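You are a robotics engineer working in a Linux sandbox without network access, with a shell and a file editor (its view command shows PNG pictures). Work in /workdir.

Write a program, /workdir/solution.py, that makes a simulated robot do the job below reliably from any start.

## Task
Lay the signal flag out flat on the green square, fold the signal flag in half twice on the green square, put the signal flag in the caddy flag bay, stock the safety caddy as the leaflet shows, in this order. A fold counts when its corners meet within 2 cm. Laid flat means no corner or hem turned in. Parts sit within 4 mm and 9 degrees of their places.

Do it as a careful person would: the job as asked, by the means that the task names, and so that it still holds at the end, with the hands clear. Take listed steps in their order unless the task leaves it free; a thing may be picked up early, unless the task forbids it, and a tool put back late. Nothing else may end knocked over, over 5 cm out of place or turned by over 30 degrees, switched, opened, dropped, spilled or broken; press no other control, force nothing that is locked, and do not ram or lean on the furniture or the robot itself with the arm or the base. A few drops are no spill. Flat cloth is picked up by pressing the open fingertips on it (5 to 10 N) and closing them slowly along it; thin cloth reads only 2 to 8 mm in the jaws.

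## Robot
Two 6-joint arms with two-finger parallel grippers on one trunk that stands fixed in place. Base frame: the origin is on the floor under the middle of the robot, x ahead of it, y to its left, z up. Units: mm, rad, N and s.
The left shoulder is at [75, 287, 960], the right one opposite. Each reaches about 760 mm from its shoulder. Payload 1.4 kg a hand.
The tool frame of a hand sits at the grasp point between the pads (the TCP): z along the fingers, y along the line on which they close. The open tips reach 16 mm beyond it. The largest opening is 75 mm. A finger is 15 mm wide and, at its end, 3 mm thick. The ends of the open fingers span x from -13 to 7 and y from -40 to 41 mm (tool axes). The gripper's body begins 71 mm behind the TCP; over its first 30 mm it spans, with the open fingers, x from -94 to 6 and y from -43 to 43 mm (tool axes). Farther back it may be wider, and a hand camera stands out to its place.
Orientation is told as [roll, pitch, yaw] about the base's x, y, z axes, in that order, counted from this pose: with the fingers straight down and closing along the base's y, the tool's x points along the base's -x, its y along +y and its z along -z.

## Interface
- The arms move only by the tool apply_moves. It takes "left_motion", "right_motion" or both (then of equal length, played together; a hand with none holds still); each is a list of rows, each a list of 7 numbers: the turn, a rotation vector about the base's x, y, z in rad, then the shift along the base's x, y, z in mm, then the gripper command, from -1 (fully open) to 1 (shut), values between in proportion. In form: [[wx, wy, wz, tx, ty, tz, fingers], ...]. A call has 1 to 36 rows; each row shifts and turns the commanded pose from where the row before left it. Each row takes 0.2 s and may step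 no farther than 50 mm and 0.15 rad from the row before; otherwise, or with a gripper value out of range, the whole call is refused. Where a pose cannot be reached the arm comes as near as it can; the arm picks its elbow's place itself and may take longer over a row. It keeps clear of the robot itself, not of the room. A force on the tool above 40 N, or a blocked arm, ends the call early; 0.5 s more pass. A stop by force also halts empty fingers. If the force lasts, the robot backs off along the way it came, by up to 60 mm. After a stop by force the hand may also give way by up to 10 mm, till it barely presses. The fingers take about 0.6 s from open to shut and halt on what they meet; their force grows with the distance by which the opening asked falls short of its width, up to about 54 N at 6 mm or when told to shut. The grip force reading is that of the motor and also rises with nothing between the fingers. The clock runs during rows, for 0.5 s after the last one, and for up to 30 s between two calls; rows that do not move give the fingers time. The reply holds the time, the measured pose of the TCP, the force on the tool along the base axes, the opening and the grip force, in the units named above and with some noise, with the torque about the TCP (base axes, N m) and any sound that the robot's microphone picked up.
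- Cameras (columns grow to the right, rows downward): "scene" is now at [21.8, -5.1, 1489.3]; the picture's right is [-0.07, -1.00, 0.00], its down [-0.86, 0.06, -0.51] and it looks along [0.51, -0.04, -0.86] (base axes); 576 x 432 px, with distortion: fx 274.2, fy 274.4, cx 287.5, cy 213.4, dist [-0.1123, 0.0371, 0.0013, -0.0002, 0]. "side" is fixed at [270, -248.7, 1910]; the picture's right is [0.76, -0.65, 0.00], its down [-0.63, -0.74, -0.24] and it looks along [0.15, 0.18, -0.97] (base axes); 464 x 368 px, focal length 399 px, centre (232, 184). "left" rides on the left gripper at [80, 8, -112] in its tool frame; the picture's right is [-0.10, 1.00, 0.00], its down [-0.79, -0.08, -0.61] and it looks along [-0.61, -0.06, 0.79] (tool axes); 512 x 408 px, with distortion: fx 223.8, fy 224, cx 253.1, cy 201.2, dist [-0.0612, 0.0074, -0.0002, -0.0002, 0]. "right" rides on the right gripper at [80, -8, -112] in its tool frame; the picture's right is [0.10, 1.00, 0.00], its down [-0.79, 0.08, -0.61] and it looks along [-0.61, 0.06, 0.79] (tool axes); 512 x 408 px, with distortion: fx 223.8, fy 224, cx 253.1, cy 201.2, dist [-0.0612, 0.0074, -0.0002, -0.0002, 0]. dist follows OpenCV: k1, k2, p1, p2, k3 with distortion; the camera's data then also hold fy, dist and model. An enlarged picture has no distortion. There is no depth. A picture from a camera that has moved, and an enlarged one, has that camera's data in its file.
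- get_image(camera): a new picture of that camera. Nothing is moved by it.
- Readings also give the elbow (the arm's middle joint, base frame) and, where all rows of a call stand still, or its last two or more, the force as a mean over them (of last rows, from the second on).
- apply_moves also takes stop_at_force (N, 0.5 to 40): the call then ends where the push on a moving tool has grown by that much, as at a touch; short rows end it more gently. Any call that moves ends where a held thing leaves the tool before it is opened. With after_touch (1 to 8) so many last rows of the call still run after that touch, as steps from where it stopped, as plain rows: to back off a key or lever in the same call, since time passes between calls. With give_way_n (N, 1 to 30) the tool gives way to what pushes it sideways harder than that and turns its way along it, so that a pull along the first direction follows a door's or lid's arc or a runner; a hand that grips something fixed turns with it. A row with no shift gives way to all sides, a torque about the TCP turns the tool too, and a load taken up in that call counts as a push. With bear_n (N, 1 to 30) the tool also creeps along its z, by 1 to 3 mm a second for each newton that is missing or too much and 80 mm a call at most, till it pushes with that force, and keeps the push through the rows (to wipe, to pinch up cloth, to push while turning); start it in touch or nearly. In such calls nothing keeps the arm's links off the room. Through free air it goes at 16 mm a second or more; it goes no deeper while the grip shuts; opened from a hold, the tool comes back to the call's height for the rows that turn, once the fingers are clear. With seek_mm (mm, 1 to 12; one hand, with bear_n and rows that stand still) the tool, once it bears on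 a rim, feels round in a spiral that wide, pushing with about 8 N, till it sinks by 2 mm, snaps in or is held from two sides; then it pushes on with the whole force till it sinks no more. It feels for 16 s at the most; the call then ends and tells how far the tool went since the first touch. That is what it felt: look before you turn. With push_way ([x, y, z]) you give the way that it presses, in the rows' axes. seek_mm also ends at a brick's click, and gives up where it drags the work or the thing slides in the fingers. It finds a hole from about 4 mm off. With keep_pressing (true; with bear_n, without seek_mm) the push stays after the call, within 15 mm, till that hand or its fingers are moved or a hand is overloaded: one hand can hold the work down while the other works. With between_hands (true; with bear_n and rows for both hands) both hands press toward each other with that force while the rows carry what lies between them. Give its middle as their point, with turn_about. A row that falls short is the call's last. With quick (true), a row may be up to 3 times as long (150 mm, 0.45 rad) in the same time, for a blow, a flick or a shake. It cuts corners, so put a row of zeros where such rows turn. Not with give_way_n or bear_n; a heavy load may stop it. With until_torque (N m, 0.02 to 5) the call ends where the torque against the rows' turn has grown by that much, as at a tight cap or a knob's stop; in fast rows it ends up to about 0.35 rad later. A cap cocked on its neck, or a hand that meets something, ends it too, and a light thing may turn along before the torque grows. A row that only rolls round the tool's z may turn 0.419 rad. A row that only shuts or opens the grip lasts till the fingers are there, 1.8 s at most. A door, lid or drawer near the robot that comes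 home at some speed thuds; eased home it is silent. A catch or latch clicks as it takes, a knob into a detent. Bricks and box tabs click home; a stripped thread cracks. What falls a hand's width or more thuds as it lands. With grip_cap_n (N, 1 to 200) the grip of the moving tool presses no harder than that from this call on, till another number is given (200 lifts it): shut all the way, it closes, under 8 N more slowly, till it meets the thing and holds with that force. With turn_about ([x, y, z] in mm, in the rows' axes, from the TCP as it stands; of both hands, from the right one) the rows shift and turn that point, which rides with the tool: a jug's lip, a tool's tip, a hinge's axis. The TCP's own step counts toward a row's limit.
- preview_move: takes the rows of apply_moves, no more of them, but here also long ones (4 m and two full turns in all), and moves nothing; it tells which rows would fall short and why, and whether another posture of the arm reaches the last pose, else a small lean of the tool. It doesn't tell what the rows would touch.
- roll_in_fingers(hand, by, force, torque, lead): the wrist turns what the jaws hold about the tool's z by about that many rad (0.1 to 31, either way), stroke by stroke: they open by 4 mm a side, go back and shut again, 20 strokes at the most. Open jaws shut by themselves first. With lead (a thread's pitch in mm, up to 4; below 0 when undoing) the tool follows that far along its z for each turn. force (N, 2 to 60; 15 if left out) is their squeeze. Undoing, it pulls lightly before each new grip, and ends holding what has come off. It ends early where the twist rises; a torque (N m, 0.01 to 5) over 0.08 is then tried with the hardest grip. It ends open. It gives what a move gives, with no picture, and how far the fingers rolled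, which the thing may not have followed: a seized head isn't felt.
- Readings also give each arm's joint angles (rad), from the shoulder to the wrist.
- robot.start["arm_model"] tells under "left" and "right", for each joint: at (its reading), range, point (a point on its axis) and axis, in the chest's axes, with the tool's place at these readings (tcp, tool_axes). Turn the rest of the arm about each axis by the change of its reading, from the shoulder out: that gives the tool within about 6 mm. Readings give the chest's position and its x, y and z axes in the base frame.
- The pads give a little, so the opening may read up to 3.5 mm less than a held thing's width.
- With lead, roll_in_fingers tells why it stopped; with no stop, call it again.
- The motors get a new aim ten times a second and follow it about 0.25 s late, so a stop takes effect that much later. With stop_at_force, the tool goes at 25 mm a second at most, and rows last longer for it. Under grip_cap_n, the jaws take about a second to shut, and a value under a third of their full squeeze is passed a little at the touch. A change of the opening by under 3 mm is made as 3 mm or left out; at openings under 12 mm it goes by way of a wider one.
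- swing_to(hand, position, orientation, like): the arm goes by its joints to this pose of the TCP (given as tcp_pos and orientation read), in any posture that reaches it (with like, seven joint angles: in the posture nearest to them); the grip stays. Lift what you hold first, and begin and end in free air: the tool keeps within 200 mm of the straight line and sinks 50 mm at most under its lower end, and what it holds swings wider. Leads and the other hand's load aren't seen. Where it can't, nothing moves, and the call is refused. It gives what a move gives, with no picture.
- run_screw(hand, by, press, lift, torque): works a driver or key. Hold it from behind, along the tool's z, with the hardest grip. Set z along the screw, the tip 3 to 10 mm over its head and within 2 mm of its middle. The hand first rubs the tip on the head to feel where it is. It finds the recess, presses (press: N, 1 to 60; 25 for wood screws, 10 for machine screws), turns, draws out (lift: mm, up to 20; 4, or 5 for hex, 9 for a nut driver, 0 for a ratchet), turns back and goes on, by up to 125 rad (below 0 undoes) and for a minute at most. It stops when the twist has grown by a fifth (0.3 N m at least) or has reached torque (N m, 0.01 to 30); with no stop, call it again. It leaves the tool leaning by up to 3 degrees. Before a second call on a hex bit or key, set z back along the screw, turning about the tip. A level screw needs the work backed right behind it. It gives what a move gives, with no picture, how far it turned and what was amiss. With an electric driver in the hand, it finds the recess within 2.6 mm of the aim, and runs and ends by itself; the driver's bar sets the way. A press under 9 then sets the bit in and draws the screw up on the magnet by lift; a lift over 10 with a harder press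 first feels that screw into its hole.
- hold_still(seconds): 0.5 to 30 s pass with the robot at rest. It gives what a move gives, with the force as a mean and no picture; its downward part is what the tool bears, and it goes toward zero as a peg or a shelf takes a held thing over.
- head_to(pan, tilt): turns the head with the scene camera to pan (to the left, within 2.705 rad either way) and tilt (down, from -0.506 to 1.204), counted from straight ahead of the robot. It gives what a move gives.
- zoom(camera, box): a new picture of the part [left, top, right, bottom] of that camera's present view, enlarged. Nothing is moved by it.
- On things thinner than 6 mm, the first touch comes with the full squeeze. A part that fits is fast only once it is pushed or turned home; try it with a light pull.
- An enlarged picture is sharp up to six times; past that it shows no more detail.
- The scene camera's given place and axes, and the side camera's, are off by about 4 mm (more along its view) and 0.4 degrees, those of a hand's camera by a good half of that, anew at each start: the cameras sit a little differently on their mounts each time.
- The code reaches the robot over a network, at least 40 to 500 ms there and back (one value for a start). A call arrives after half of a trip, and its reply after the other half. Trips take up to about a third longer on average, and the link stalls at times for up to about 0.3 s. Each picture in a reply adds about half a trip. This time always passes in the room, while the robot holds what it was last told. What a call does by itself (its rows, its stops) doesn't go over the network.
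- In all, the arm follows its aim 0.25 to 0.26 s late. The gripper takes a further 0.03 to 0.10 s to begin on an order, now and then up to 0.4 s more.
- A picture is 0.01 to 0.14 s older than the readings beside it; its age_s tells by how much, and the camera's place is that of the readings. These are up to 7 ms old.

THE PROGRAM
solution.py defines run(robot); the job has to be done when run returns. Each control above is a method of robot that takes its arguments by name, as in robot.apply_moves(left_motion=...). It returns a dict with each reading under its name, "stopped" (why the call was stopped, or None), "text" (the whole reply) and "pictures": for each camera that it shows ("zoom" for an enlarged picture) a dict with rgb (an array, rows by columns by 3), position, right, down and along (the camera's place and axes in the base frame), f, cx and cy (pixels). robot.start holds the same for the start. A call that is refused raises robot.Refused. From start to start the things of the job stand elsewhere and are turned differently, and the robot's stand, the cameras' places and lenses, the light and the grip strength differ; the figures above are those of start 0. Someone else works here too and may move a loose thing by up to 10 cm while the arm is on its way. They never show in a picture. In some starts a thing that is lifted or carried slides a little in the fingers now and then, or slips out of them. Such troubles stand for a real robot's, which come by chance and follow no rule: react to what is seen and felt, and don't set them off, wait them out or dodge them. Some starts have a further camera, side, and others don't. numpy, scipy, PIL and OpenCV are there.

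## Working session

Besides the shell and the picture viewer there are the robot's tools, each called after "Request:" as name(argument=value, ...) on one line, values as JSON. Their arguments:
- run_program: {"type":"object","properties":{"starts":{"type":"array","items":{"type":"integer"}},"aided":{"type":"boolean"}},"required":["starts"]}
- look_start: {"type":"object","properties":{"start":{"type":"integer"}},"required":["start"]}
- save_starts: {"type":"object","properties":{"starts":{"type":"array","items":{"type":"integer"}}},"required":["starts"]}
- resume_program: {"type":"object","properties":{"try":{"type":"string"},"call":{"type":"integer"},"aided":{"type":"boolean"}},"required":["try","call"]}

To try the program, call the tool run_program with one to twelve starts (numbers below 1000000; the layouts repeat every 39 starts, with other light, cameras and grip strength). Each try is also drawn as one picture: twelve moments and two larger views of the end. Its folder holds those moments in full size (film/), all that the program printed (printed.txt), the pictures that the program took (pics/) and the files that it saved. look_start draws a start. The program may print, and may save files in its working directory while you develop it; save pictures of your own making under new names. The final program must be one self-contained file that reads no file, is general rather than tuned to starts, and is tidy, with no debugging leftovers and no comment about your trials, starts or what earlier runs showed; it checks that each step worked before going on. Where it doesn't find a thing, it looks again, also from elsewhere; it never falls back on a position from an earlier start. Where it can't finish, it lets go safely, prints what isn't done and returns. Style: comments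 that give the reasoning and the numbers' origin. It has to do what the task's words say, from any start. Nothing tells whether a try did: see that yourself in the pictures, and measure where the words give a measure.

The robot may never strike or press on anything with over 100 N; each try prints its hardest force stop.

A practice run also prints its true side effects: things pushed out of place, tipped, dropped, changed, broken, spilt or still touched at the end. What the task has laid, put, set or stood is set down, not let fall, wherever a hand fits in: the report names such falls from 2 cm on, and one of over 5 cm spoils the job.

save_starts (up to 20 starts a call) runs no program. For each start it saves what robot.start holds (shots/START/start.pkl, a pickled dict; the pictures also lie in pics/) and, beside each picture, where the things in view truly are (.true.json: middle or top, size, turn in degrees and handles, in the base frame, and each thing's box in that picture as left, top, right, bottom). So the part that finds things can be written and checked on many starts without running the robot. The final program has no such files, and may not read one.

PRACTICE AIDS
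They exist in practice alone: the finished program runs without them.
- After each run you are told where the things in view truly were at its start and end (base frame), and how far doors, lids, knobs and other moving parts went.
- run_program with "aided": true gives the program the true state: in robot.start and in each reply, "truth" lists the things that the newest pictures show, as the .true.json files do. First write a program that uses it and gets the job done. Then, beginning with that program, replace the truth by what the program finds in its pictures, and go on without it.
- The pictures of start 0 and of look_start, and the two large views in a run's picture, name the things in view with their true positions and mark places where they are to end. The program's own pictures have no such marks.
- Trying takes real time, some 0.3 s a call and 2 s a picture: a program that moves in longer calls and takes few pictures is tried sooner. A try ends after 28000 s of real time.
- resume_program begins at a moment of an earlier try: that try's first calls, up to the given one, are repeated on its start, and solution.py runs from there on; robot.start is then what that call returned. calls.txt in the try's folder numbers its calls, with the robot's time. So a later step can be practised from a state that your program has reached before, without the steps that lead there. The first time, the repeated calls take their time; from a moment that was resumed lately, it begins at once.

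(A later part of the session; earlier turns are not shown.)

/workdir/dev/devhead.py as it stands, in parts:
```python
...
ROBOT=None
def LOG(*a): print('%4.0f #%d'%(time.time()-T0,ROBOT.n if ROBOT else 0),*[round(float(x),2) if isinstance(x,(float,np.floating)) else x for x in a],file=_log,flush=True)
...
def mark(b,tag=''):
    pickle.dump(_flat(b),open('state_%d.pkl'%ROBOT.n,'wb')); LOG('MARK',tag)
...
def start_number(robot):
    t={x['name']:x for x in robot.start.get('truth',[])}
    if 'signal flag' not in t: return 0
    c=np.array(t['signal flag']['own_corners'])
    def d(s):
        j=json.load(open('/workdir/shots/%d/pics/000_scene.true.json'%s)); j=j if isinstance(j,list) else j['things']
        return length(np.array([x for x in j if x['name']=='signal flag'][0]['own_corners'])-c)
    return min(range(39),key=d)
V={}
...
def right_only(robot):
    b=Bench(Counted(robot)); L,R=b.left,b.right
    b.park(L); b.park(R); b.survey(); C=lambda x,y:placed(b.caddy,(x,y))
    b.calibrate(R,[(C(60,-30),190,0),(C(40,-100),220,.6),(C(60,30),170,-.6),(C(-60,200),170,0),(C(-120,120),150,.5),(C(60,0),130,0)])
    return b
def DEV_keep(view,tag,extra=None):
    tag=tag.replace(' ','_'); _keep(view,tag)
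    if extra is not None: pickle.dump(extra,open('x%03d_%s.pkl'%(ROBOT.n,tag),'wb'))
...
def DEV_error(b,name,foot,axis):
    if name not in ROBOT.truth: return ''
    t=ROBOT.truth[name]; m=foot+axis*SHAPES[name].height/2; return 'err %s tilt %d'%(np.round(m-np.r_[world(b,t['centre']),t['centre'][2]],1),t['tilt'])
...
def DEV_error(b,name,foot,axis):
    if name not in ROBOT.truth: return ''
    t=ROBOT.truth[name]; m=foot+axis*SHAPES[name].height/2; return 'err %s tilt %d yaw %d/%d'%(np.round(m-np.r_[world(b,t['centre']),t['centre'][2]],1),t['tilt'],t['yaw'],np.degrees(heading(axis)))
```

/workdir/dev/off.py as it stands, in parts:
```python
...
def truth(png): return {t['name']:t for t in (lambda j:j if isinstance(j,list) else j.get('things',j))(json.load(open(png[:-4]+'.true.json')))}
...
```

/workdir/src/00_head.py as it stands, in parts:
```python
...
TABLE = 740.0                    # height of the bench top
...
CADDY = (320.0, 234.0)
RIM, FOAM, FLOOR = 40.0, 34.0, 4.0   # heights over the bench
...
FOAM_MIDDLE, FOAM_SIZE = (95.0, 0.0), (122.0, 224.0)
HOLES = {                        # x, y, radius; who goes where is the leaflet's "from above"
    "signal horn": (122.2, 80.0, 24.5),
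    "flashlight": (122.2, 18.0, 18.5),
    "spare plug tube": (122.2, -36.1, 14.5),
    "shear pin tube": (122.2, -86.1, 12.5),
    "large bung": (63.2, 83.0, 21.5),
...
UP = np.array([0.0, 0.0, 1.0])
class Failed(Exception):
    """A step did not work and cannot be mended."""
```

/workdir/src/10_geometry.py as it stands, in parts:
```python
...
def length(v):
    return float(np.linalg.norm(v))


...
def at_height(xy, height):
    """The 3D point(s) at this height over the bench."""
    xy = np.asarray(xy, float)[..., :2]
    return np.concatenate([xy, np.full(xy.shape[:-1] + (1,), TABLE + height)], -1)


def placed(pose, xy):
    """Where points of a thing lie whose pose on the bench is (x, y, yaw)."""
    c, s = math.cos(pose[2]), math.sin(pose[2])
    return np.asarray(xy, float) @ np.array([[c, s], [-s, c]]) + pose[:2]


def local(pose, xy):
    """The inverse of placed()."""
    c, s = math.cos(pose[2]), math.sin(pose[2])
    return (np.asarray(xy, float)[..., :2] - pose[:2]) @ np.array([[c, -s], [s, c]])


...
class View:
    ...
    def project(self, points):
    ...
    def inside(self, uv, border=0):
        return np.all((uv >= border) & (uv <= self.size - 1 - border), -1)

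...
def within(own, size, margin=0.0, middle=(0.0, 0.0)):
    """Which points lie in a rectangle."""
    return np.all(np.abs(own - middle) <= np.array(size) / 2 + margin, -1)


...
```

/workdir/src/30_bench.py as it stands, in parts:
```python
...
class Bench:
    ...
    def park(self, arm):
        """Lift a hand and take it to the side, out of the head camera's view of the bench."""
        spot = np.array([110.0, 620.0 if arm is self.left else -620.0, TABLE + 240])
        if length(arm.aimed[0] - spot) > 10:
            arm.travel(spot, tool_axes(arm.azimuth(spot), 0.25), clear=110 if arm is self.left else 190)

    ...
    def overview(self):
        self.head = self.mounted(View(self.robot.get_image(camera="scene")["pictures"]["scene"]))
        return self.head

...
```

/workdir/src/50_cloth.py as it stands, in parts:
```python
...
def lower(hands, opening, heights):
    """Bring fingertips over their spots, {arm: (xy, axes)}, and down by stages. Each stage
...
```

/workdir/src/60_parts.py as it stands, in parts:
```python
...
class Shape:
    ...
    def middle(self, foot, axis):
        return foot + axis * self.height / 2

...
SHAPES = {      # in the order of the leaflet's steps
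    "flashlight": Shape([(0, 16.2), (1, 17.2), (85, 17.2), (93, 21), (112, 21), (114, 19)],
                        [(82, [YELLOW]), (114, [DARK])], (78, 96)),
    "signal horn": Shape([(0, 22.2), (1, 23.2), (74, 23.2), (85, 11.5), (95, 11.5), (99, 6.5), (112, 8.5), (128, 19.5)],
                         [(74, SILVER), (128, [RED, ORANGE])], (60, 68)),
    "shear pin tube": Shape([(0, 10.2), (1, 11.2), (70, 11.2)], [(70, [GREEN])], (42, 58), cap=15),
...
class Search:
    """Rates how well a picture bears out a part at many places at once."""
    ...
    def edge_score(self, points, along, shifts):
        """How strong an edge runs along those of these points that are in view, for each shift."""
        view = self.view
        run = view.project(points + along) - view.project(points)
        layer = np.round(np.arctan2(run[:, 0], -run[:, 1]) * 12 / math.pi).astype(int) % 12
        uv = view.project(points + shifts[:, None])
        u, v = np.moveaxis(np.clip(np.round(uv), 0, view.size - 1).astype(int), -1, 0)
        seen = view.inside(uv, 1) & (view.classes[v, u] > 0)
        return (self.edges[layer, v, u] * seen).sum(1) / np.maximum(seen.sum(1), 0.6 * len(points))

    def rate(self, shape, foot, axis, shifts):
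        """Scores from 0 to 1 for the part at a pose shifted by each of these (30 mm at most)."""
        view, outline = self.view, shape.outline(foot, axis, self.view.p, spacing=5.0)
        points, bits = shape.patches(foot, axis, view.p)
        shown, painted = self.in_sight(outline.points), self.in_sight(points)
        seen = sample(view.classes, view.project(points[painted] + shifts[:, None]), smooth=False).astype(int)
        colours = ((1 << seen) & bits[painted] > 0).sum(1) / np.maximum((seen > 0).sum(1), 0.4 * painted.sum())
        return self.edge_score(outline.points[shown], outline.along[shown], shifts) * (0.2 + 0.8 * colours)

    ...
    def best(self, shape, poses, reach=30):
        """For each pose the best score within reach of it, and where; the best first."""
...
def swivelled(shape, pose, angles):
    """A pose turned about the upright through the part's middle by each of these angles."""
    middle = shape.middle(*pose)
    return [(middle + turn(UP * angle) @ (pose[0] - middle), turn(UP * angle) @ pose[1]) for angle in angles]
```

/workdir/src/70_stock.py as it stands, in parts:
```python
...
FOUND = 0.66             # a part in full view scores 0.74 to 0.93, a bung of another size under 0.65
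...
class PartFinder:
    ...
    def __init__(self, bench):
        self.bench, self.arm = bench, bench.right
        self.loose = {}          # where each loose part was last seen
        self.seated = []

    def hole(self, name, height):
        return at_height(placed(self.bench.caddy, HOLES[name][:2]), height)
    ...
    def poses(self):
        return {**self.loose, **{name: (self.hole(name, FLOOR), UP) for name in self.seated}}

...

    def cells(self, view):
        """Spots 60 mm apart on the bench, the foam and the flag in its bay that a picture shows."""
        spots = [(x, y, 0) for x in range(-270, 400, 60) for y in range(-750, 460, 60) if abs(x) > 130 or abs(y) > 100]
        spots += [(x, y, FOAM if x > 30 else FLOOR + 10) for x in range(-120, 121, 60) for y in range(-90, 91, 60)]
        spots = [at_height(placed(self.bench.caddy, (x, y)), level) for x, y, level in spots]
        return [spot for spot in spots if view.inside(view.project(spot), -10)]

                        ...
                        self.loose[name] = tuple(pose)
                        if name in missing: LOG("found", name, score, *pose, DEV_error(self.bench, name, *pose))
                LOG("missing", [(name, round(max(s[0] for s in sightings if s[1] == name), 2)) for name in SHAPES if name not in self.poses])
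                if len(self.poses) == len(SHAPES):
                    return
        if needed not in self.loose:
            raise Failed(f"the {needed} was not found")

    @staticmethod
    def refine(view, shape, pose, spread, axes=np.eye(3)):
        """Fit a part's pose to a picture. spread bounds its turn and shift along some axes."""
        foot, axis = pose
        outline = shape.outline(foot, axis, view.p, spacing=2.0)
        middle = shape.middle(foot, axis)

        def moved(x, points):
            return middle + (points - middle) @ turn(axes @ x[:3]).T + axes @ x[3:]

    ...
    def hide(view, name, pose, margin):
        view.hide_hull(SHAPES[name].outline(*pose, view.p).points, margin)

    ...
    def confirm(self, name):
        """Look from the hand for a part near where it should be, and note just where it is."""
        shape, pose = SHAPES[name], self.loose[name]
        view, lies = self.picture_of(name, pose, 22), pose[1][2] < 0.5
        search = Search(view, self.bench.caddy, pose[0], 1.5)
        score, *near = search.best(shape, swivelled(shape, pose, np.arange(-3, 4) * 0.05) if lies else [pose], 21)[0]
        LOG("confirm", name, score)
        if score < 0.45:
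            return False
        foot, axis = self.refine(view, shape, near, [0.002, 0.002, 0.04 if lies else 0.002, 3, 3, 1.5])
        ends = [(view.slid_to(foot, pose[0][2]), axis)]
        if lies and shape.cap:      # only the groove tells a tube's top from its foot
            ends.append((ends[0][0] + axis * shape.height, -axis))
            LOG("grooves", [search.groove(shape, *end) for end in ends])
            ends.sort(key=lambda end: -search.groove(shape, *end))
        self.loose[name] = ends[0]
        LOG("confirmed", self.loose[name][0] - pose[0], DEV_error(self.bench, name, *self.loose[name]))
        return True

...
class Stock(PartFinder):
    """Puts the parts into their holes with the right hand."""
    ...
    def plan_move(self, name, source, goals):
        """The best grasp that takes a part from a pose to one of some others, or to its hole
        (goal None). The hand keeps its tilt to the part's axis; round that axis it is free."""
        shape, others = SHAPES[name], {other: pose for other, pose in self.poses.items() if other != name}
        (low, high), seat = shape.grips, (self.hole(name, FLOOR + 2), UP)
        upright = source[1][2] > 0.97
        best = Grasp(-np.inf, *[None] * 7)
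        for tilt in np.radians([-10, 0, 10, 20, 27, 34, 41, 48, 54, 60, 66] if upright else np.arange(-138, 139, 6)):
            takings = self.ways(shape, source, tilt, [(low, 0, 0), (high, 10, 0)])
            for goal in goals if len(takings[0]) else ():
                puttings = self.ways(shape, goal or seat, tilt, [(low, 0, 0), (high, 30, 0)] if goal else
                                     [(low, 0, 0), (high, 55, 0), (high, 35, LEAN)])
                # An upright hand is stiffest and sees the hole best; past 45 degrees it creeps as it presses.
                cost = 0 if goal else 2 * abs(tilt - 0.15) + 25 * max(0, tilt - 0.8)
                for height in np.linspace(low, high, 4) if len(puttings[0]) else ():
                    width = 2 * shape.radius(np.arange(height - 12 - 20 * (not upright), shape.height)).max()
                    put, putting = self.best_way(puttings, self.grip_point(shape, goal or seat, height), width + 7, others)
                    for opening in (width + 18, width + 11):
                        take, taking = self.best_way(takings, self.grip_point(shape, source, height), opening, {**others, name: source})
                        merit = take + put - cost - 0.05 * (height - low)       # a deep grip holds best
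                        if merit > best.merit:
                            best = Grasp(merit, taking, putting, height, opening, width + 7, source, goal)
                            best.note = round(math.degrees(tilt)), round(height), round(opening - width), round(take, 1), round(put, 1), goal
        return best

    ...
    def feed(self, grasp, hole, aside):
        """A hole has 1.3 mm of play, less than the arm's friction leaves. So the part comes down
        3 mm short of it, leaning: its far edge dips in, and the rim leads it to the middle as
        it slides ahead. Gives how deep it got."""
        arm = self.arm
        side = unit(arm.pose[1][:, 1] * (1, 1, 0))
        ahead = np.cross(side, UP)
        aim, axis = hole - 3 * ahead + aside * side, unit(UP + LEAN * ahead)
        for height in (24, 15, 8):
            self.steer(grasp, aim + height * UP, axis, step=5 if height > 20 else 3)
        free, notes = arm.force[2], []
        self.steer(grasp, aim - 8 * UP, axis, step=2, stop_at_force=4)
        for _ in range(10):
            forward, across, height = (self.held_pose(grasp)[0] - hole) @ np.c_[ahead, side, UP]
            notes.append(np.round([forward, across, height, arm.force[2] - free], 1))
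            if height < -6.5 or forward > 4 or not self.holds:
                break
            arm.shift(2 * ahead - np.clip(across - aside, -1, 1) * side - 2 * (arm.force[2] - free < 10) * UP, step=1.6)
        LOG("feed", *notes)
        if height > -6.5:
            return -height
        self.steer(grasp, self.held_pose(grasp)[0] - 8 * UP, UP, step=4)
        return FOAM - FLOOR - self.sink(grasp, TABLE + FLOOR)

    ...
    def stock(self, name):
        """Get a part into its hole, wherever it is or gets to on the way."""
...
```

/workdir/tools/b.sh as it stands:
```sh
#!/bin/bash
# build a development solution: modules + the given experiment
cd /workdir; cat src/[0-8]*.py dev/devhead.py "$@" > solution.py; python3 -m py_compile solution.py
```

```bash
cd /workdir; python3 - <<'E'
s=open('src/60_parts.py').read()
s=s.replace("np.maximum(seen.sum(1), 0.6 * len(points))","np.maximum(seen.sum(1), 0.6 * len(points) + 1e-6)").replace("0.4 * painted.sum())","0.4 * painted.sum() + 1e-6)")
open('src/60_parts.py','w').write(s)
s=open('src/70_stock.py').read()
a=s.index('    def cells(self'); b=s.index('    @staticmethod\n    def refine')
s=s[:a]+'''    def ground(self, xy):
        """Height of what is at a place: the foam, the folded flag in its bay, or the bench."""
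        own = local(self.bench.caddy, xy)
        return FOAM if within(own, FOAM_SIZE, 5, FOAM_MIDDLE) else FLOOR + 10 if within(own, CADDY) else 0

    def cells(self, view):
        """Spots 60 mm apart that a picture shows; those across the caddy's walls at both levels."""
        spots = [(x, y, 0) for x in range(-270, 400, 60) for y in range(-750, 460, 60) if abs(x) > 130 or abs(y) > 100]
        spots += [(x, y, FOAM if x > 30 else FLOOR + 10) for x in range(-120, 121, 60) for y in range(-90, 91, 60)]
        spots = [at_height(placed(self.bench.caddy, (x, y)), level) for x, y, level in spots]
        return [spot for spot in spots if view.inside(view.project(spot), -10)]

    def resting(self, shape, found):
        """Of some scored poses, those that neither float nor sink into the ground."""
        return [(score, foot, axis) for score, foot, axis in found if abs(
            (foot[2] + axis[2] * shape.heights - length(axis[:2]) * shape.radii).min()
            - TABLE - self.ground(shape.middle(foot, axis))) < 3]

    def standing(self, view, names):
        """Sightings (score, name, foot, axis) of these parts upright."""
        cells = self.cells(view)
        search = Search(view, self.bench.caddy, np.mean(cells, 0), 2.0)
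        return [(score, name, foot, axis) for name in names for score, foot, axis
                in self.resting(SHAPES[name], search.best(SHAPES[name], [(cell, UP) for cell in cells]))]

    def fallen(self, view, names):
        """Sightings of these parts lying (coarse first, then fine), or fallen into a hole."""
        for name, pose in self.poses.items():
            if name not in names:
                self.hide(view, name, pose, 1.0)
        cells, yaws, sightings = self.cells(view), np.radians(np.arange(0, 360, 10)), []
        coarse, fine = (Search(view, self.bench.caddy, np.mean(cells, 0), step) for step in (5.0, 1.5))
        for name in names:
            shape = SHAPES[name]
            likely = self.resting(shape, coarse.best(shape, [shape.lying(cell, yaw) for cell in cells for yaw in yaws]))
            lying = [near for _, *pose in likely[:16] for near in swivelled(shape, pose, np.radians([-5, -2.5, 0, 2.5, 5]))]
            leaning = [shape.leaning(self.hole(other, FLOOR), HOLES[other][2], yaw) for other in HOLES for yaw in yaws
                       if other not in self.seated and HOLES[other][2] >= HOLES[name][2]]
            sightings += [(score, name, foot, axis) for score, foot, axis in fine.best(shape, lying, 6) + fine.best(shape, leaning, 3)]
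        return sightings

    def assign(self, sightings):
        """Give each loose part its best sighting that no better one of another part contests.
        One that a look from the hand did not bear out ranks lower."""
        def rank(sighting):
            score, name, foot, axis = sighting
            return 0.15 * sum(other == name and length(foot - there) < 12 for other, there in self.refuted) - score

        self.loose = {}
        for score, name, *pose in sorted((sighting for sighting in sightings if sighting[0] > FOUND), key=rank):
            if name not in self.loose and all(length(SHAPES[name].middle(*pose) - SHAPES[other].middle(*there)) > 22
                                              for other, there in self.poses.items()):
                self.loose[name] = tuple(pose)

    def survey(self, needed, dropped):
        """Find the parts that are not yet seated. The needed one must be among them. If it may
        have been dropped, it is not taken to stand just because it looks so."""
        sightings, self.loose = [], {}
        for views in self.views():
            for view in views: DEV_keep(view, "parts")
            for look, doubted in ((self.standing, None), (self.fallen, dropped and needed)):
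                names = [name for name in SHAPES if name not in self.poses or name == doubted]
                sightings += [sighting for view in views if names for sighting in look(view, names)]
                self.assign(sightings)
                for name in names: LOG("survey", name, max([0] + [s[0] for s in sightings if s[1] == name]), *((self.loose[name][0], DEV_error(self.bench, name, *self.loose[name])) if name in self.loose else ()))
            if len(self.poses) == len(SHAPES):
                return
        if needed not in self.loose:
            raise Failed(f"the {needed} was not found")

'''+s[b:]
s=s.replace('''        self.seated = []

    def hole''','''        self.seated, self.refuted = [], []

    def hole''')
s=s.replace('''        if score < 0.45:
            return False
''','''        if score < 0.45:
            self.refuted.append((name, pose[0]))
            return False
''')
s=s.replace("25 * max(0, tilt - 0.8)","25 * max(0, tilt - 0.8, -0.2 - tilt)")
s=s.replace('''        for _ in range(10):
            if name not in self.loose:
                self.survey(name)''','''        for attempt in range(10):
            if name not in self.loose:
                self.survey(name, dropped=attempt > 0)''')
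open('src/70_stock.py','w').write(s)
E
python3 dev/t_fall.py 2>&1 | head -12
cat > dev/e131.py <<'E'
def run(robot):
    n=start_number(robot); b=right_only(robot); R=b.right; LOG('start',n); mark(b,'ready')
    s=Stock(b); names=list(SHAPES)
    if n%2==1: V['drops']={names[(n//2)%8]:[.2,.5,.8][n%3],names[(n//2+3)%8]:[.6,.9,.3][n%3]}
    for name in SHAPES:
        try: s.stock(name); mark(s,name)
        except Failed as e:
            LOG('FAILED',e); t=ROBOT.truth.get(name); LOG('truth',t)
            if s.holds: break
            s.seated.append(name); s.loose.pop(name,None)
    b.park(R); b.overview()
E
tools/b.sh dev/e131.py
```

```text
runs/127_start1/s258_parts.png 87 1.5470085144042969 16.836852073669434
patch tub up 0.45 [538.0, -346.0, 759.0] 99.0 90
   0.91 [ 535.6 -350.1  758.7] -170.0 90.0 0.0 0.91
   0.91 [ 535.6 -350.1  758.7] -172.0 90.0 0.0 0.91
   0.90 [ 534.1 -350.1  758.7] 7.0 90.0 0.91 0.0
plan patch tub 10.874307114322168 -42 44 11 4.5 6.4 (array([ 407.4, -387.8,  740. ]), array([0., 0., 1.]))
   plan time 4.829396486282349
shear pin tube up 0.81 [521.0, -171.0, 777.0] 146.0 39
   0.89 [ 518.  -175.3  778.9] -20.0 36.0 0.91 0.85
   0.89 [ 518.8 -172.4  778.9] -30.0 36.0 0.91 0.87
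   0.75 [ 518.6 -174.9  785.2] 162.0 90.0 0.11 0.31
plan shear pin tube 10.423735746302867 42 58 18 5.4 7.0 None
```

Request:
run_program(starts=[1,2,3,4,5,6,7,8,9,10,11,16], aided=true)

```text
start 1: the program ran to its end; ended at 700 s after 351 calls; force stops 0; side effects: none; picture: runs/131_start1/film.png
truly, at the start (base frame, mm): signal flag middle [489.0, 249.0, 743.0], its own corners [[344.0, 408.0, 740.0], [324.0, 111.0, 740.0], [559.0, 306.0, 741.0], [649.0, 409.0, 740.0]], 73% lying open; green square top [435.0, 265.0, 740.0], turned -90.0 degrees; caddy flag bay top [387.0, -85.0, 744.0], turned -90.0 degrees; signal horn middle [485.0, -509.0, 804.0], turned 178.0 degrees; flashlight middle [275.0, -406.0, 797.0], turned 103.0 degrees; spare plug tube middle [461.0, -387.0, 790.0], turned 80.0 degrees; shear pin tube middle [460.0, -247.0, 775.0], turned -164.0 degrees; large bung middle [327.0, -320.0, 782.0], turned -122.0 degrees; medium bung middle [579.0, -302.0, 776.0], turned 136.0 degrees; small bung middle [466.0, -294.0, 770.0], turned 91.0 degrees; patch tub middle [374.0, -451.0, 778.0], turned 118.0 degrees; safety caddy middle [450.0, -85.0, 760.0], turned -90.0 degrees
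truly, at the end (base frame, mm): signal flag middle [489.0, 249.0, 743.0], its own corners [[344.0, 408.0, 740.0], [324.0, 111.0, 740.0], [559.0, 306.0, 741.0], [649.0, 409.0, 740.0]], 73% lying open; green square top [435.0, 265.0, 740.0], turned -90.0 degrees; caddy flag bay top [387.0, -85.0, 744.0], turned -90.0 degrees; signal horn middle [571.0, -6.0, 808.0], turned 165.0 degrees; flashlight middle [571.0, -68.0, 801.0], turned 163.0 degrees; spare plug tube middle [571.0, -121.0, 794.0], turned -98.0 degrees; shear pin tube middle [572.0, -172.0, 779.0], turned -157.0 degrees; large bung middle [514.0, -1.0, 786.0], turned -116.0 degrees; medium bung middle [514.0, -61.0, 780.0], turned 156.0 degrees; small bung middle [514.0, -111.0, 774.0], turned 53.0 degrees; patch tub middle [512.0, -168.0, 782.0], turned 108.0 degrees

start 2: the program ran to its end; ended at 522 s after 303 calls; force stops 0; side effects: none; picture: runs/131_start2/film.png
truly, at the start (base frame, mm): signal flag middle [428.0, 57.0, 743.0], its own corners [[264.0, 194.0, 740.0], [284.0, -101.0, 740.0], [491.0, 122.0, 741.0], [566.0, 237.0, 740.0]], 74% lying open; green square top [385.0, 65.0, 740.0], turned -90.0 degrees; caddy flag bay top [337.0, -285.0, 744.0], turned -90.0 degrees; signal horn middle [250.0, -458.0, 804.0], turned -14.0 degrees; flashlight middle [541.0, -605.0, 797.0], turned -105.0 degrees; spare plug tube middle [340.0, -595.0, 790.0], turned -40.0 degrees; shear pin tube middle [330.0, -531.0, 775.0], turned -87.0 degrees; large bung middle [409.0, -502.0, 782.0], turned 150.0 degrees; medium bung middle [264.0, -550.0, 776.0], turned -42.0 degrees; small bung middle [307.0, -648.0, 770.0], turned -138.0 degrees; patch tub middle [590.0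, -459.0, 778.0], turned -33.0 degrees; safety caddy middle [400.0, -285.0, 760.0], turned -90.0 degrees
truly, at the end (base frame, mm): signal flag middle [428.0, 57.0, 743.0], its own corners [[264.0, 194.0, 740.0], [284.0, -101.0, 740.0], [491.0, 122.0, 741.0], [566.0, 237.0, 740.0]], 74% lying open; green square top [385.0, 65.0, 740.0], turned -90.0 degrees; caddy flag bay top [337.0, -285.0, 744.0], turned -90.0 degrees; signal horn middle [521.0, -206.0, 808.0], turned 128.0 degrees; flashlight middle [522.0, -268.0, 801.0], turned -76.0 degrees; spare plug tube middle [521.0, -321.0, 794.0], turned -67.0 degrees; shear pin tube middle [523.0, -370.0, 779.0], turned -50.0 degrees; large bung middle [462.0, -202.0, 786.0], turned -180.0 degrees; medium bung middle [464.0, -261.0, 780.0], turned 0.0 degrees; small bung middle [464.0, -311.0, 774.0], turned -100.0 degrees; patch tub middle [464.0, -366.0, 782.0], turned -34.0 degrees

start 3: the program ran to its end; ended at 595 s after 274 calls; force stops 0; side effects: none; picture: runs/131_start3/film.png
truly, at the start (base frame, mm): signal flag middle [406.0, 226.0, 743.0], its own corners [[251.0, 374.0, 740.0], [252.0, 78.0, 740.0], [474.0, 287.0, 741.0], [555.0, 397.0, 740.0]], 74% lying open; green square top [385.0, 165.0, 740.0], turned -90.0 degrees; caddy flag bay top [337.0, -185.0, 744.0], turned -90.0 degrees; signal horn middle [493.0, -414.0, 804.0], turned 88.0 degrees; flashlight middle [448.0, -586.0, 797.0], turned -145.0 degrees; spare plug tube middle [548.0, -353.0, 790.0], turned 94.0 degrees; shear pin tube middle [284.0, -476.0, 775.0], turned -75.0 degrees; large bung middle [541.0, -500.0, 782.0], turned 78.0 degrees; medium bung middle [476.0, -497.0, 776.0], turned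 87.0 degrees; small bung middle [401.0, -454.0, 770.0], turned -171.0 degrees; patch tub middle [411.0, -380.0, 778.0], turned 134.0 degrees; safety caddy middle [400.0, -185.0, 760.0], turned -90.0 degrees
truly, at the end (base frame, mm): signal flag middle [406.0, 226.0, 743.0], its own corners [[251.0, 374.0, 740.0], [252.0, 78.0, 740.0], [474.0, 287.0, 741.0], [555.0, 397.0, 740.0]], 74% lying open; green square top [385.0, 165.0, 740.0], turned -90.0 degrees; caddy flag bay top [337.0, -185.0, 744.0], turned -90.0 degrees; signal horn middle [391.0, -332.0, 779.0], turned 42.0 degrees; flashlight middle [522.0, -167.0, 801.0], turned -93.0 degrees; spare plug tube middle [521.0, -222.0, 794.0], turned 43.0 degrees; shear pin tube middle [523.0, -272.0, 779.0], turned -60.0 degrees; large bung middle [626.0, -522.0, 757.0], turned 62.0 degrees; medium bung middle [464.0, -161.0, 780.0], turned 101.0 degrees; small bung middle [463.0, -211.0, 774.0], turned -135.0 degrees; patch tub middle [464.0, -267.0, 782.0], turned 52.0 degrees

start 4: the program ran to its end; ended at 540 s after 270 calls; force stops 0; side effects: none; picture: runs/131_start4/film.png
truly, at the start (base frame, mm): signal flag middle [405.0, 248.0, 743.0], its own corners [[246.0, 393.0, 740.0], [254.0, 97.0, 740.0], [471.0, 311.0, 741.0], [550.0, 422.0, 740.0]], 74% lying open; green square top [385.0, 215.0, 740.0], turned -90.0 degrees; caddy flag bay top [337.0, -135.0, 744.0], turned -90.0 degrees; signal horn middle [478.0, -419.0, 804.0], turned -173.0 degrees; flashlight middle [479.0, -318.0, 797.0], turned -49.0 degrees; spare plug tube middle [236.0, -500.0, 790.0], turned 112.0 degrees; shear pin tube middle [384.0, -419.0, 775.0], turned 0.0 degrees; large bung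 middle [574.0, -480.0, 782.0], turned -177.0 degrees; medium bung middle [289.0, -308.0, 776.0], turned 157.0 degrees; small bung middle [307.0, -451.0, 770.0], turned -119.0 degrees; patch tub middle [355.0, -307.0, 778.0], turned 51.0 degrees; safety caddy middle [400.0, -135.0, 760.0], turned -90.0 degrees
truly, at the end (base frame, mm): signal flag middle [405.0, 248.0, 743.0], its own corners [[246.0, 393.0, 740.0], [254.0, 97.0, 740.0], [471.0, 311.0, 741.0], [550.0, 422.0, 740.0]], 74% lying open; green square top [385.0, 215.0, 740.0], turned -90.0 degrees; caddy flag bay top [337.0, -135.0, 744.0], turned -90.0 degrees; signal horn middle [521.0, -55.0, 808.0], turned -70.0 degrees; flashlight middle [521.0, -117.0, 801.0], turned -26.0 degrees; spare plug tube middle [521.0, -172.0, 794.0], turned 98.0 degrees; shear pin tube middle [521.0, -221.0, 779.0], turned 34.0 degrees; large bung middle [464.0, -52.0, 786.0], turned -157.0 degrees; medium bung middle [464.0, -110.0, 780.0], turned 118.0 degrees; small bung middle [463.0, -160.0, 774.0], turned -63.0 degrees; patch tub middle [462.0, -216.0, 782.0], turned 42.0 degrees

start 5: the program ran to its end; ended at 927 s after 386 calls; force stops 0; side effects: none; picture: runs/131_start5/film.png
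truly, at the start (base frame, mm): signal flag middle [524.0, 188.0, 743.0], its own corners [[407.0, 367.0, 740.0], [340.0, 80.0, 740.0], [604.0, 232.0, 741.0], [708.0, 321.0, 740.0]], 74% lying open; green square top [485.0, 165.0, 740.0], turned -90.0 degrees; caddy flag bay top [437.0, -185.0, 744.0], turned -90.0 degrees; signal horn middle [344.0, -497.0, 804.0], turned -89.0 degrees; flashlight middle [675.0, -384.0, 797.0], turned -139.0 degrees; spare plug tube middle [553.0, -406.0, 790.0], turned -67.0 degrees; shear pin tube middle [603.0, -505.0, 775.0], turned 167.0 degrees; large bung middle [472.0, -405.0, 782.0], turned -118.0 degrees; medium bung middle [529.0, -502.0, 776.0], turned 10.0 degrees; small bung middle [347.0, -372.0, 770.0], turned 57.0 degrees; patch tub middle [699.0, -532.0, 778.0], turned 63.0 degrees; safety caddy middle [500.0, -185.0, 760.0], turned -90.0 degrees
truly, at the end (base frame, mm): signal flag middle [524.0, 188.0, 743.0], its own corners [[407.0, 367.0, 740.0], [340.0, 80.0, 740.0], [604.0, 232.0, 741.0], [708.0, 321.0, 740.0]], 74% lying open; green square top [485.0, 165.0, 740.0], turned -90.0 degrees; caddy flag bay top [437.0, -185.0, 744.0], turned -90.0 degrees; signal horn middle [621.0, -105.0, 808.0], turned -67.0 degrees; flashlight middle [623.0, -167.0, 801.0], turned -114.0 degrees; spare plug tube middle [621.0, -221.0, 794.0], turned -4.0 degrees; shear pin tube middle [620.0, -271.0, 779.0], turned 140.0 degrees; large bung middle [564.0, -102.0, 786.0], turned -73.0 degrees; medium bung middle [637.0, -427.0, 753.0], turned 94.0 degrees; small bung middle [564.0, -211.0, 774.0], turned 86.0 degrees; patch tub middle [562.0, -268.0, 782.0], turned 106.0 degrees

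start 6: the program ran to its end; ended at 509 s after 291 calls; force stops 0; side effects: none; picture: runs/131_start6/film.png
truly, at the start (base frame, mm): signal flag middle [449.0, 106.0, 743.0], its own corners [[302.0, 263.0, 740.0], [287.0, -33.0, 740.0], [520.0, 163.0, 741.0], [607.0, 268.0, 740.0]], 74% lying open; green square top [435.0, 115.0, 740.0], turned -90.0 degrees; caddy flag bay top [387.0, -235.0, 744.0], turned -90.0 degrees; signal horn middle [546.0, -601.0, 804.0], turned 3.0 degrees; flashlight middle [245.0, -379.0, 797.0], turned -29.0 degrees; spare plug tube middle [536.0, -460.0, 790.0], turned -33.0 degrees; shear pin tube middle [303.0, -458.0, 775.0], turned -100.0 degrees; large bung middle [566.0, -530.0, 782.0], turned 43.0 degrees; medium bung middle [330.0, -405.0, 776.0], turned -78.0 degrees; small bung middle [456.0, -439.0, 770.0], turned 122.0 degrees; patch tub middle [369.0, -501.0, 778.0], turned 18.0 degrees; safety caddy middle [450.0, -235.0, 760.0], turned -90.0 degrees
truly, at the end (base frame, mm): signal flag middle [449.0, 106.0, 743.0], its own corners [[302.0, 263.0, 740.0], [287.0, -33.0, 740.0], [520.0, 163.0, 741.0], [607.0, 268.0, 740.0]], 74% lying open; green square top [435.0, 115.0, 740.0], turned -90.0 degrees; caddy flag bay top [387.0, -235.0, 744.0], turned -90.0 degrees; signal horn middle [574.0, -156.0, 808.0], turned -6.0 degrees; flashlight middle [571.0, -217.0, 801.0], turned 53.0 degrees; spare plug tube middle [572.0, -271.0, 794.0], turned 40.0 degrees; shear pin tube middle [571.0, -321.0, 779.0], turned -64.0 degrees; large bung middle [512.0, -153.0, 786.0], turned 83.0 degrees; medium bung middle [514.0, -212.0, 780.0], turned -64.0 degrees; small bung middle [513.0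, -262.0, 774.0], turned 125.0 degrees; patch tub middle [512.0, -318.0, 782.0], turned 41.0 degrees

start 7: the program ran to its end; ended at 2098 s after 1156 calls; force stops 0; side effects: none; picture: runs/131_start7/film.png
truly, at the start (base frame, mm): signal flag middle [488.0, 92.0, 743.0], its own corners [[359.0, 263.0, 740.0], [312.0, -29.0, 740.0], [565.0, 141.0, 741.0], [663.0, 236.0, 740.0]], 73% lying open; green square top [485.0, 65.0, 740.0], turned -90.0 degrees; caddy flag bay top [437.0, -285.0, 744.0], turned -90.0 degrees; signal horn middle [487.0, -545.0, 804.0], turned 176.0 degrees; flashlight middle [694.0, -443.0, 797.0], turned -169.0 degrees; spare plug tube middle [342.0, -532.0, 790.0], turned 60.0 degrees; shear pin tube middle [525.0, -719.0, 775.0], turned 115.0 degrees; large bung middle [433.0, -471.0, 782.0], turned -46.0 degrees; medium bung middle [572.0, -475.0, 776.0], turned -57.0 degrees; small bung middle [466.0, -609.0, 770.0], turned 148.0 degrees; patch tub middle [586.0, -557.0, 778.0], turned 58.0 degrees
truly, at the end (base frame, mm): signal flag middle [488.0, 92.0, 743.0], its own corners [[359.0, 263.0, 740.0], [312.0, -29.0, 740.0], [565.0, 141.0, 741.0], [663.0, 236.0, 740.0]], 73% lying open; green square top [485.0, 65.0, 740.0], turned -90.0 degrees; caddy flag bay top [438.0, -283.0, 744.0], turned -90.0 degrees; signal horn middle [622.0, -203.0, 808.0], turned -178.0 degrees; flashlight middle [622.0, -264.0, 801.0], turned -154.0 degrees; spare plug tube middle [611.0, -441.0, 754.0], turned 70.0 degrees; shear pin tube middle [623.0, -368.0, 779.0], turned 145.0 degrees; large bung middle [564.0, -200.0, 786.0], turned -15.0 degrees; medium bung middle [564.0, -258.0, 780.0], turned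 -29.0 degrees; small bung middle [556.0, -362.0, 772.0], turned -69.0 degrees; patch tub middle [626.0, -571.0, 778.0], turned 49.0 degrees

start 8: the program ran to its end; ended at 447 s after 281 calls; force stops 1, the hardest at 40 N; side effects: caddy bung l is still touched; picture: runs/131_start8/film.png
truly, at the start (base frame, mm): signal flag middle [432.0, 244.0, 743.0], its own corners [[259.0, 370.0, 740.0], [298.0, 78.0, 740.0], [492.0, 313.0, 741.0], [557.0, 432.0, 740.0]], 74% lying open; green square top [435.0, 265.0, 740.0], turned -90.0 degrees; caddy flag bay top [387.0, -85.0, 744.0], turned -90.0 degrees; signal horn middle [760.0, -279.0, 804.0], turned 140.0 degrees; flashlight middle [442.0, -398.0, 797.0], turned 173.0 degrees; spare plug tube middle [348.0, -430.0, 790.0], turned -127.0 degrees; shear pin tube middle [545.0, -348.0, 775.0], turned 41.0 degrees; large bung middle [366.0, -329.0, 782.0], turned 138.0 degrees; medium bung middle [458.0, -341.0, 776.0], turned -82.0 degrees; small bung middle [294.0, -288.0, 770.0], turned 55.0 degrees; patch tub middle [295.0, -370.0, 778.0], turned 179.0 degrees; safety caddy middle [450.0, -85.0, 760.0], turned -90.0 degrees
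truly, at the end (base frame, mm): signal flag middle [432.0, 244.0, 743.0], its own corners [[259.0, 370.0, 740.0], [298.0, 78.0, 740.0], [492.0, 313.0, 741.0], [557.0, 432.0, 740.0]], 74% lying open; green square top [435.0, 265.0, 740.0], turned -90.0 degrees; caddy flag bay top [399.0, -66.0, 744.0], turned -94.0 degrees; signal horn middle [588.0, 0.0, 808.0], turned 109.0 degrees; flashlight middle [584.0, -62.0, 801.0], turned -159.0 degrees; spare plug tube middle [581.0, -114.0, 794.0], turned -60.0 degrees; shear pin tube middle [577.0, -164.0, 779.0], turned 51.0 degrees; large bung middle [572.0, -155.0, 947.0], turned 157.0 degrees; medium bung middle [458.0, -341.0, 776.0], turned -82.0 degrees; small bung middle [294.0, -288.0, 770.0], turned 55.0 degrees; patch tub middle [295.0, -370.0, 778.0], turned 179.0 degrees; safety caddy middle [462.0, -71.0, 760.0], turned -94.0 degrees; caddy leaflet middle [826.0, 32.0, 873.0], turned -97.0 degrees

start 9: the program ran to its end; ended at 501 s after 292 calls; force stops 0; side effects: none; picture: runs/131_start9/film.png
truly, at the start (base frame, mm): signal flag middle [480.0, 224.0, 743.0], its own corners [[330.0, 377.0, 740.0], [321.0, 81.0, 740.0], [550.0, 282.0, 741.0], [635.0, 389.0, 740.0]], 74% lying open; green square top [435.0, 215.0, 740.0], turned -90.0 degrees; caddy flag bay top [387.0, -135.0, 744.0], turned -90.0 degrees; signal horn middle [344.0, -391.0, 804.0], turned 115.0 degrees; flashlight middle [591.0, -375.0, 797.0], turned -27.0 degrees; spare plug tube middle [465.0, -376.0, 790.0], turned -173.0 degrees; shear pin tube middle [260.0, -338.0, 775.0], turned 173.0 degrees; large bung middle [388.0, -304.0, 782.0], turned -103.0 degrees; medium bung middle [588.0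, -483.0, 776.0], turned -137.0 degrees; small bung middle [331.0, -307.0, 770.0], turned 122.0 degrees; patch tub middle [486.0, -307.0, 778.0], turned 159.0 degrees; safety caddy middle [450.0, -135.0, 760.0], turned -90.0 degrees
truly, at the end (base frame, mm): signal flag middle [480.0, 224.0, 743.0], its own corners [[330.0, 377.0, 740.0], [321.0, 81.0, 740.0], [550.0, 282.0, 741.0], [635.0, 389.0, 740.0]], 74% lying open; green square top [435.0, 215.0, 740.0], turned -90.0 degrees; caddy flag bay top [387.0, -135.0, 744.0], turned -90.0 degrees; signal horn middle [572.0, -56.0, 808.0], turned 121.0 degrees; flashlight middle [572.0, -118.0, 801.0], turned 1.0 degrees; spare plug tube middle [571.0, -172.0, 794.0], turned -98.0 degrees; shear pin tube middle [572.0, -221.0, 779.0], turned -119.0 degrees; large bung middle [481.0, -272.0, 757.0], turned -78.0 degrees; medium bung middle [513.0, -111.0, 780.0], turned -99.0 degrees; small bung middle [514.0, -161.0, 774.0], turned 147.0 degrees; patch tub middle [514.0, -218.0, 782.0], turned 172.0 degrees

start 10: the program ran to its end; ended at 830 s after 508 calls; force stops 0; side effects: none; picture: runs/131_start10/film.png
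truly, at the start (base frame, mm): signal flag middle [473.0, 227.0, 743.0], its own corners [[319.0, 375.0, 740.0], [318.0, 80.0, 740.0], [541.0, 288.0, 741.0], [624.0, 396.0, 740.0]], 73% lying open; green square top [435.0, 165.0, 740.0], turned -90.0 degrees; caddy flag bay top [387.0, -185.0, 744.0], turned -90.0 degrees; signal horn middle [525.0, -440.0, 804.0], turned 0.0 degrees; flashlight middle [356.0, -448.0, 797.0], turned 126.0 degrees; spare plug tube middle [431.0, -448.0, 790.0], turned 119.0 degrees; shear pin tube middle [318.0, -338.0, 775.0], turned -179.0 degrees; large bung middle [446.0, -568.0, 782.0], turned -8.0 degrees; medium bung middle [274.0, -394.0, 776.0], turned -152.0 degrees; small bung middle [475.0, -355.0, 770.0], turned -168.0 degrees; patch tub middle [551.0, -362.0, 778.0], turned 156.0 degrees; safety caddy middle [450.0, -185.0, 760.0], turned -90.0 degrees
truly, at the end (base frame, mm): signal flag middle [473.0, 227.0, 743.0], its own corners [[319.0, 375.0, 740.0], [318.0, 80.0, 740.0], [541.0, 288.0, 741.0], [624.0, 396.0, 740.0]], 73% lying open; green square top [435.0, 165.0, 740.0], turned -90.0 degrees; caddy flag bay top [392.0, -184.0, 744.0], turned -90.0 degrees; signal horn middle [576.0, -103.0, 808.0], turned -12.0 degrees; flashlight middle [576.0, -166.0, 801.0], turned 172.0 degrees; spare plug tube middle [576.0, -219.0, 794.0], turned -159.0 degrees; shear pin tube middle [578.0, -268.0, 779.0], turned -137.0 degrees; large bung middle [518.0, -100.0, 786.0], turned 24.0 degrees; medium bung middle [518.0, -159.0, 780.0], turned -110.0 degrees; small bung middle [518.0, -209.0, 774.0], turned -157.0 degrees; patch tub middle [517.0, -265.0, 782.0], turned 158.0 degrees

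start 11: the program ran to its end; ended at 1306 s after 646 calls; force stops 0; side effects: none; picture: runs/131_start11/film.png
truly, at the start (base frame, mm): signal flag middle [449.0, 167.0, 743.0], its own corners [[329.0, 345.0, 740.0], [266.0, 57.0, 740.0], [529.0, 211.0, 741.0], [631.0, 302.0, 740.0]], 74% lying open; green square top [385.0, 165.0, 740.0], turned -90.0 degrees; caddy flag bay top [337.0, -185.0, 744.0], turned -90.0 degrees; signal horn middle [652.0, -438.0, 804.0], turned -76.0 degrees; flashlight middle [303.0, -545.0, 797.0], turned 157.0 degrees; spare plug tube middle [480.0, -347.0, 790.0], turned -63.0 degrees; shear pin tube middle [485.0, -452.0, 775.0], turned 175.0 degrees; large bung middle [409.0, -369.0, 782.0], turned -14.0 degrees; medium bung middle [535.0, -413.0, 776.0], turned -122.0 degrees; small bung middle [323.0, -487.0, 770.0], turned 9.0 degrees; patch tub middle [228.0, -357.0, 778.0], turned -52.0 degrees; safety caddy middle [400.0, -185.0, 760.0], turned -90.0 degrees
truly, at the end (base frame, mm): signal flag middle [449.0, 167.0, 743.0], its own corners [[329.0, 345.0, 740.0], [266.0, 57.0, 740.0], [529.0, 211.0, 741.0], [631.0, 302.0, 740.0]], 74% lying open; green square top [385.0, 165.0, 740.0], turned -90.0 degrees; caddy flag bay top [338.0, -185.0, 744.0], turned -90.0 degrees; signal horn middle [523.0, -105.0, 808.0], turned -103.0 degrees; flashlight middle [523.0, -167.0, 801.0], turned 165.0 degrees; spare plug tube middle [523.0, -222.0, 794.0], turned -117.0 degrees; shear pin tube middle [524.0, -271.0, 779.0], turned 148.0 degrees; large bung middle [465.0, -103.0, 786.0], turned -32.0 degrees; medium bung middle [465.0, -161.0, 780.0], turned -71.0 degrees; small bung middle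 [465.0, -211.0, 774.0], turned -49.0 degrees; patch tub middle [464.0, -266.0, 782.0], turned -72.0 degrees

start 16: the program ran to its end; ended at 467 s after 274 calls; force stops 0; side effects: none; picture: runs/131_start16/film.png
truly, at the start (base frame, mm): signal flag middle [581.0, 240.0, 743.0], its own corners [[383.0, 321.0, 740.0], [491.0, 47.0, 740.0], [621.0, 322.0, 741.0], [658.0, 453.0, 740.0]], 74% lying open; green square top [535.0, 215.0, 740.0], turned -90.0 degrees; caddy flag bay top [487.0, -135.0, 744.0], turned -90.0 degrees; signal horn middle [667.0, -409.0, 804.0], turned -78.0 degrees; flashlight middle [495.0, -475.0, 797.0], turned -24.0 degrees; spare plug tube middle [556.0, -306.0, 790.0], turned 98.0 degrees; shear pin tube middle [406.0, -545.0, 775.0], turned -81.0 degrees; large bung middle [378.0, -322.0, 782.0], turned 68.0 degrees; medium bung middle [483.0, -350.0, 776.0], turned 81.0 degrees; small bung middle [439.0, -292.0, 770.0], turned 175.0 degrees; patch tub middle [599.0, -413.0, 778.0], turned 54.0 degrees
truly, at the end (base frame, mm): signal flag middle [581.0, 240.0, 743.0], its own corners [[383.0, 321.0, 740.0], [491.0, 47.0, 740.0], [621.0, 322.0, 741.0], [658.0, 453.0, 740.0]], 74% lying open; green square top [535.0, 215.0, 740.0], turned -90.0 degrees; caddy flag bay top [487.0, -135.0, 744.0], turned -90.0 degrees; signal horn middle [672.0, -56.0, 808.0], turned -74.0 degrees; flashlight middle [673.0, -117.0, 801.0], turned 19.0 degrees; spare plug tube middle [671.0, -172.0, 794.0], turned 132.0 degrees; shear pin tube middle [673.0, -221.0, 779.0], turned -41.0 degrees; large bung middle [612.0, -53.0, 786.0], turned 112.0 degrees; medium bung middle [614.0, -111.0, 780.0], turned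 113.0 degrees; small bung middle [614.0, -160.0, 774.0], turned -179.0 degrees; patch tub middle [613.0, -216.0, 782.0], turned 92.0 degrees
```

```bash
cd /workdir; for s in 1 2 3 4 5 6 7 8 9 10 11 16; do echo "== $s: seated $(grep -c SEATED runs/131_start$s/log.txt) feeds $(grep -c ' depth ' runs/131_start$s/log.txt) $(grep -E 'FAILED|DROPPED|left the tool' runs/131_start$s/log.txt | cut -c6-80 | sed 's/STOPPED stopped in row.*/slip/' | tr '\n' ';')"; done; grep -h ' sits ' runs/131_start*/log.txt | awk '{for(i=1;i<=NF;i++) if($i=="true"){printf "%s/%s(z%s) ",$(i-2),$(i-1),$(NF-2)}}'; echo; grep -h ' depth ' runs/131_start*/log.txt | awk '{printf "%d:%s ",$4,$6}'
```

```text
== 1: seated 8 feeds 8 #48 DROPPED flashlight 0.5;#147 DROPPED spare plug tube 0.9;
== 2: seated 8 feeds 11 
== 3: seated 6 feeds 6 #75 DROPPED signal horn 0.2;#90 FAILED the hand finds no room to take the signal horn;#164 DROPPED large bung 0.6;#174 FAILED the hand finds no room to take the large bung;
== 4: seated 8 feeds 8 
== 5: seated 7 feeds 7 #101 DROPPED shear pin tube 0.8;#322 DROPPED medium bung 0.3;#332 FAILED the hand finds no room to take the medium bung;
== 6: seated 8 feeds 9 #72 slip;
== 7: seated 5 feeds 75 #133 DROPPED spare plug tube 0.5;#146 FAILED the hand finds no room to take the spare plug tube;#217 DROPPED small bung 0.9;#334 FAILED the small bung could not be put in;#1154 FAILED the patch tub could not be put in;
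== 8: seated 4 feeds 11 #279 FAILED the large bung could not be put in;
== 9: seated 7 feeds 9 #177 DROPPED large bung 0.2;#187 FAILED the hand finds no room to take the large bung;#255 DROPPED patch tub 0.6;
== 10: seated 8 feeds 21 
== 11: seated 8 feeds 15 #48 DROPPED flashlight 0.3;#266 slip;#373 DROPPED medium bung 0.8;
== 16: seated 8 feeds 10 
0.7/0.33(z-30) 0.77/0.39(z-30) 0.9/0.54(z-30) 0.86/0.55(z-30) 0.94/0.46(z-30) 0.92/0.45(z-30) 0.92/0.4(z-30) 0.92/0.56(z-30) 0.71/0.3(z-30) 0.77/0.4(z-30) 0.77/0.47(z-30) 0.85/0.55(z-30) 0.88/0.47(z-30) 0.89/0.43(z-30) 0.91/0.35(z-30) 0.8/0.52(z-30) 0.73/0.31(z-30) 0.75/0.46(z-30) 0.87/0.54(z-30) 0.84/0.62(z-30) 0.88/0.48(z-30) 0.91/0.42(z-30) 0.87/0.39(z-30) 0.75/0.57(z-30) 0.7/0.39(z-30) 0.65/0.35(z-30) 0.85/0.46(z-30) 0.89/0.51(z-30) 0.89/0.49(z-30) 0.9/0.41(z-30) 0.89/0.29(z-30) 0.9/0.67(z-30) 0.69/0.32(z-30) 0.77/0.49(z-30) 0.63/0.46(z-30) 0.86/0.63(z-30) 0.9/0.44(z-30) 0.91/0.4(z-30) 0.87/0.38(z-30) 0.89/0.56(z-30) 0.69/0.36(z-30) 0.56/0.45(z-30) 0.85/0.59(z-30) 0.88/0.45(z-30) 0.85/0.33(z-30) 0.85/0.54(z-30) 0.7/0.33(z-30) 0.81/0.33(z-30) 0.72/0.47(z-30) 0.89/0.63(z-30) 0.92/0.46(z-30) 0.91/0.39(z-30) 0.93/0.34(z-30) 0.89/0.53(z-30) 0.71/0.33(z-30) 0.77/0.36(z-30) 0.74/0.45(z-30) 0.87/0.59(z-30) 0.9/0.46(z-30) 0.94/0.38(z-30) 0.89/0.46(z-30) 0.66/0.35(z-30) 0.8/0.42(z-30) 0.88/0.49(z-30) 0.89/0.52(z-30) 0.92/0.44(z-30) 0.93/0.36(z-30) 0.95/0.36(z-30) 0.9/0.56(z-30) 0.71/0.28(z-30) 0.78/0.42(z-30) 0.82/0.43(z-30) 0.91/0.44(z-30) 0.92/0.34(z-30) 0.73/0.38(z-30) 0.72/0.45(z-30) 0.89/0.61(z-30) 0.88/0.62(z-30) 0.75/0.33(z-30) 0.82/0.45(z-30) 0.75/0.52(z-30) 0.85/0.55(z-30) 0.93/0.41(z-30) 0.91/0.38(z-30) 0.86/0.59(z-30) 
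29:0 27:0 26:0 28:0 28:0 29:0 26:0 30:0 29:0 27:0 29:0 27:0 30:0 25:0 0:0 0:1 -3:2 0:3 0:4 0:5 -2:6 5:0 4:1 3:2 5:3 3:4 4:5 25:6 26:0 26:0 26:0 28:0 29:0 29:0 -7:0 -7:1 -7:2 -7:3 4:4 -8:5 -8:6 26:0 28:0 27:0 28:0 -21:0 26:1 28:0 27:0 26:0 -2:0 28:1 28:0 29:0 30:0 26:0 28:0 30:0 27:0 27:0 5:0 5:1 1:2 26:3 24:0 29:0 30:0 29:0 22:0 27:0 27:0 26:0 28:0 29:0 26:0 27:0 29:0 27:0 26:0 29:0 27:0 30:0 30:0 28:0 29:0 27:0 30:0 -5:0 26:1 30:0 29:0 26:0 26:0 29:0 30:0 25:0 28:0 25:0 27:0 30:0 -9:0 -5:1 -6:2 -5:3 -5:4 -6:5 -5:6 0:0 1:1 -5:2 -1:3 -5:4 -7:5 0:6 -7:0 -7:1 -10:2 -6:3 -7:4 -7:5 -3:6 -8:0 -6:1 -3:2 -6:3 -1:4 -3:5 -3:6 -8:0 -1:1 0:2 0:3 -3:4 0:5 -1:6 -1:0 -3:1 -8:2 0:3 -1:4 0:5 -2:6 -4:0 -2:1 -9:2 -3:3 -5:4 -6:5 -3:6 -1:0 -1:1 0:2 -11:3 -11:4 -4:5 0:6 -6:0 0:1 0:2 -1:3 0:4 0:5 -1:6 -1:0 -3:1 0:2 0:3 -1:4 0:5 -1:6 29:0 28:0 29:0 29:0 -5:0 -11:1 -13:2 -11:3 -16:4 -16:5 -16:6 29:0 28:0 -1:0 0:1 27:2 29:0 29:0 28:0 31:0 
```

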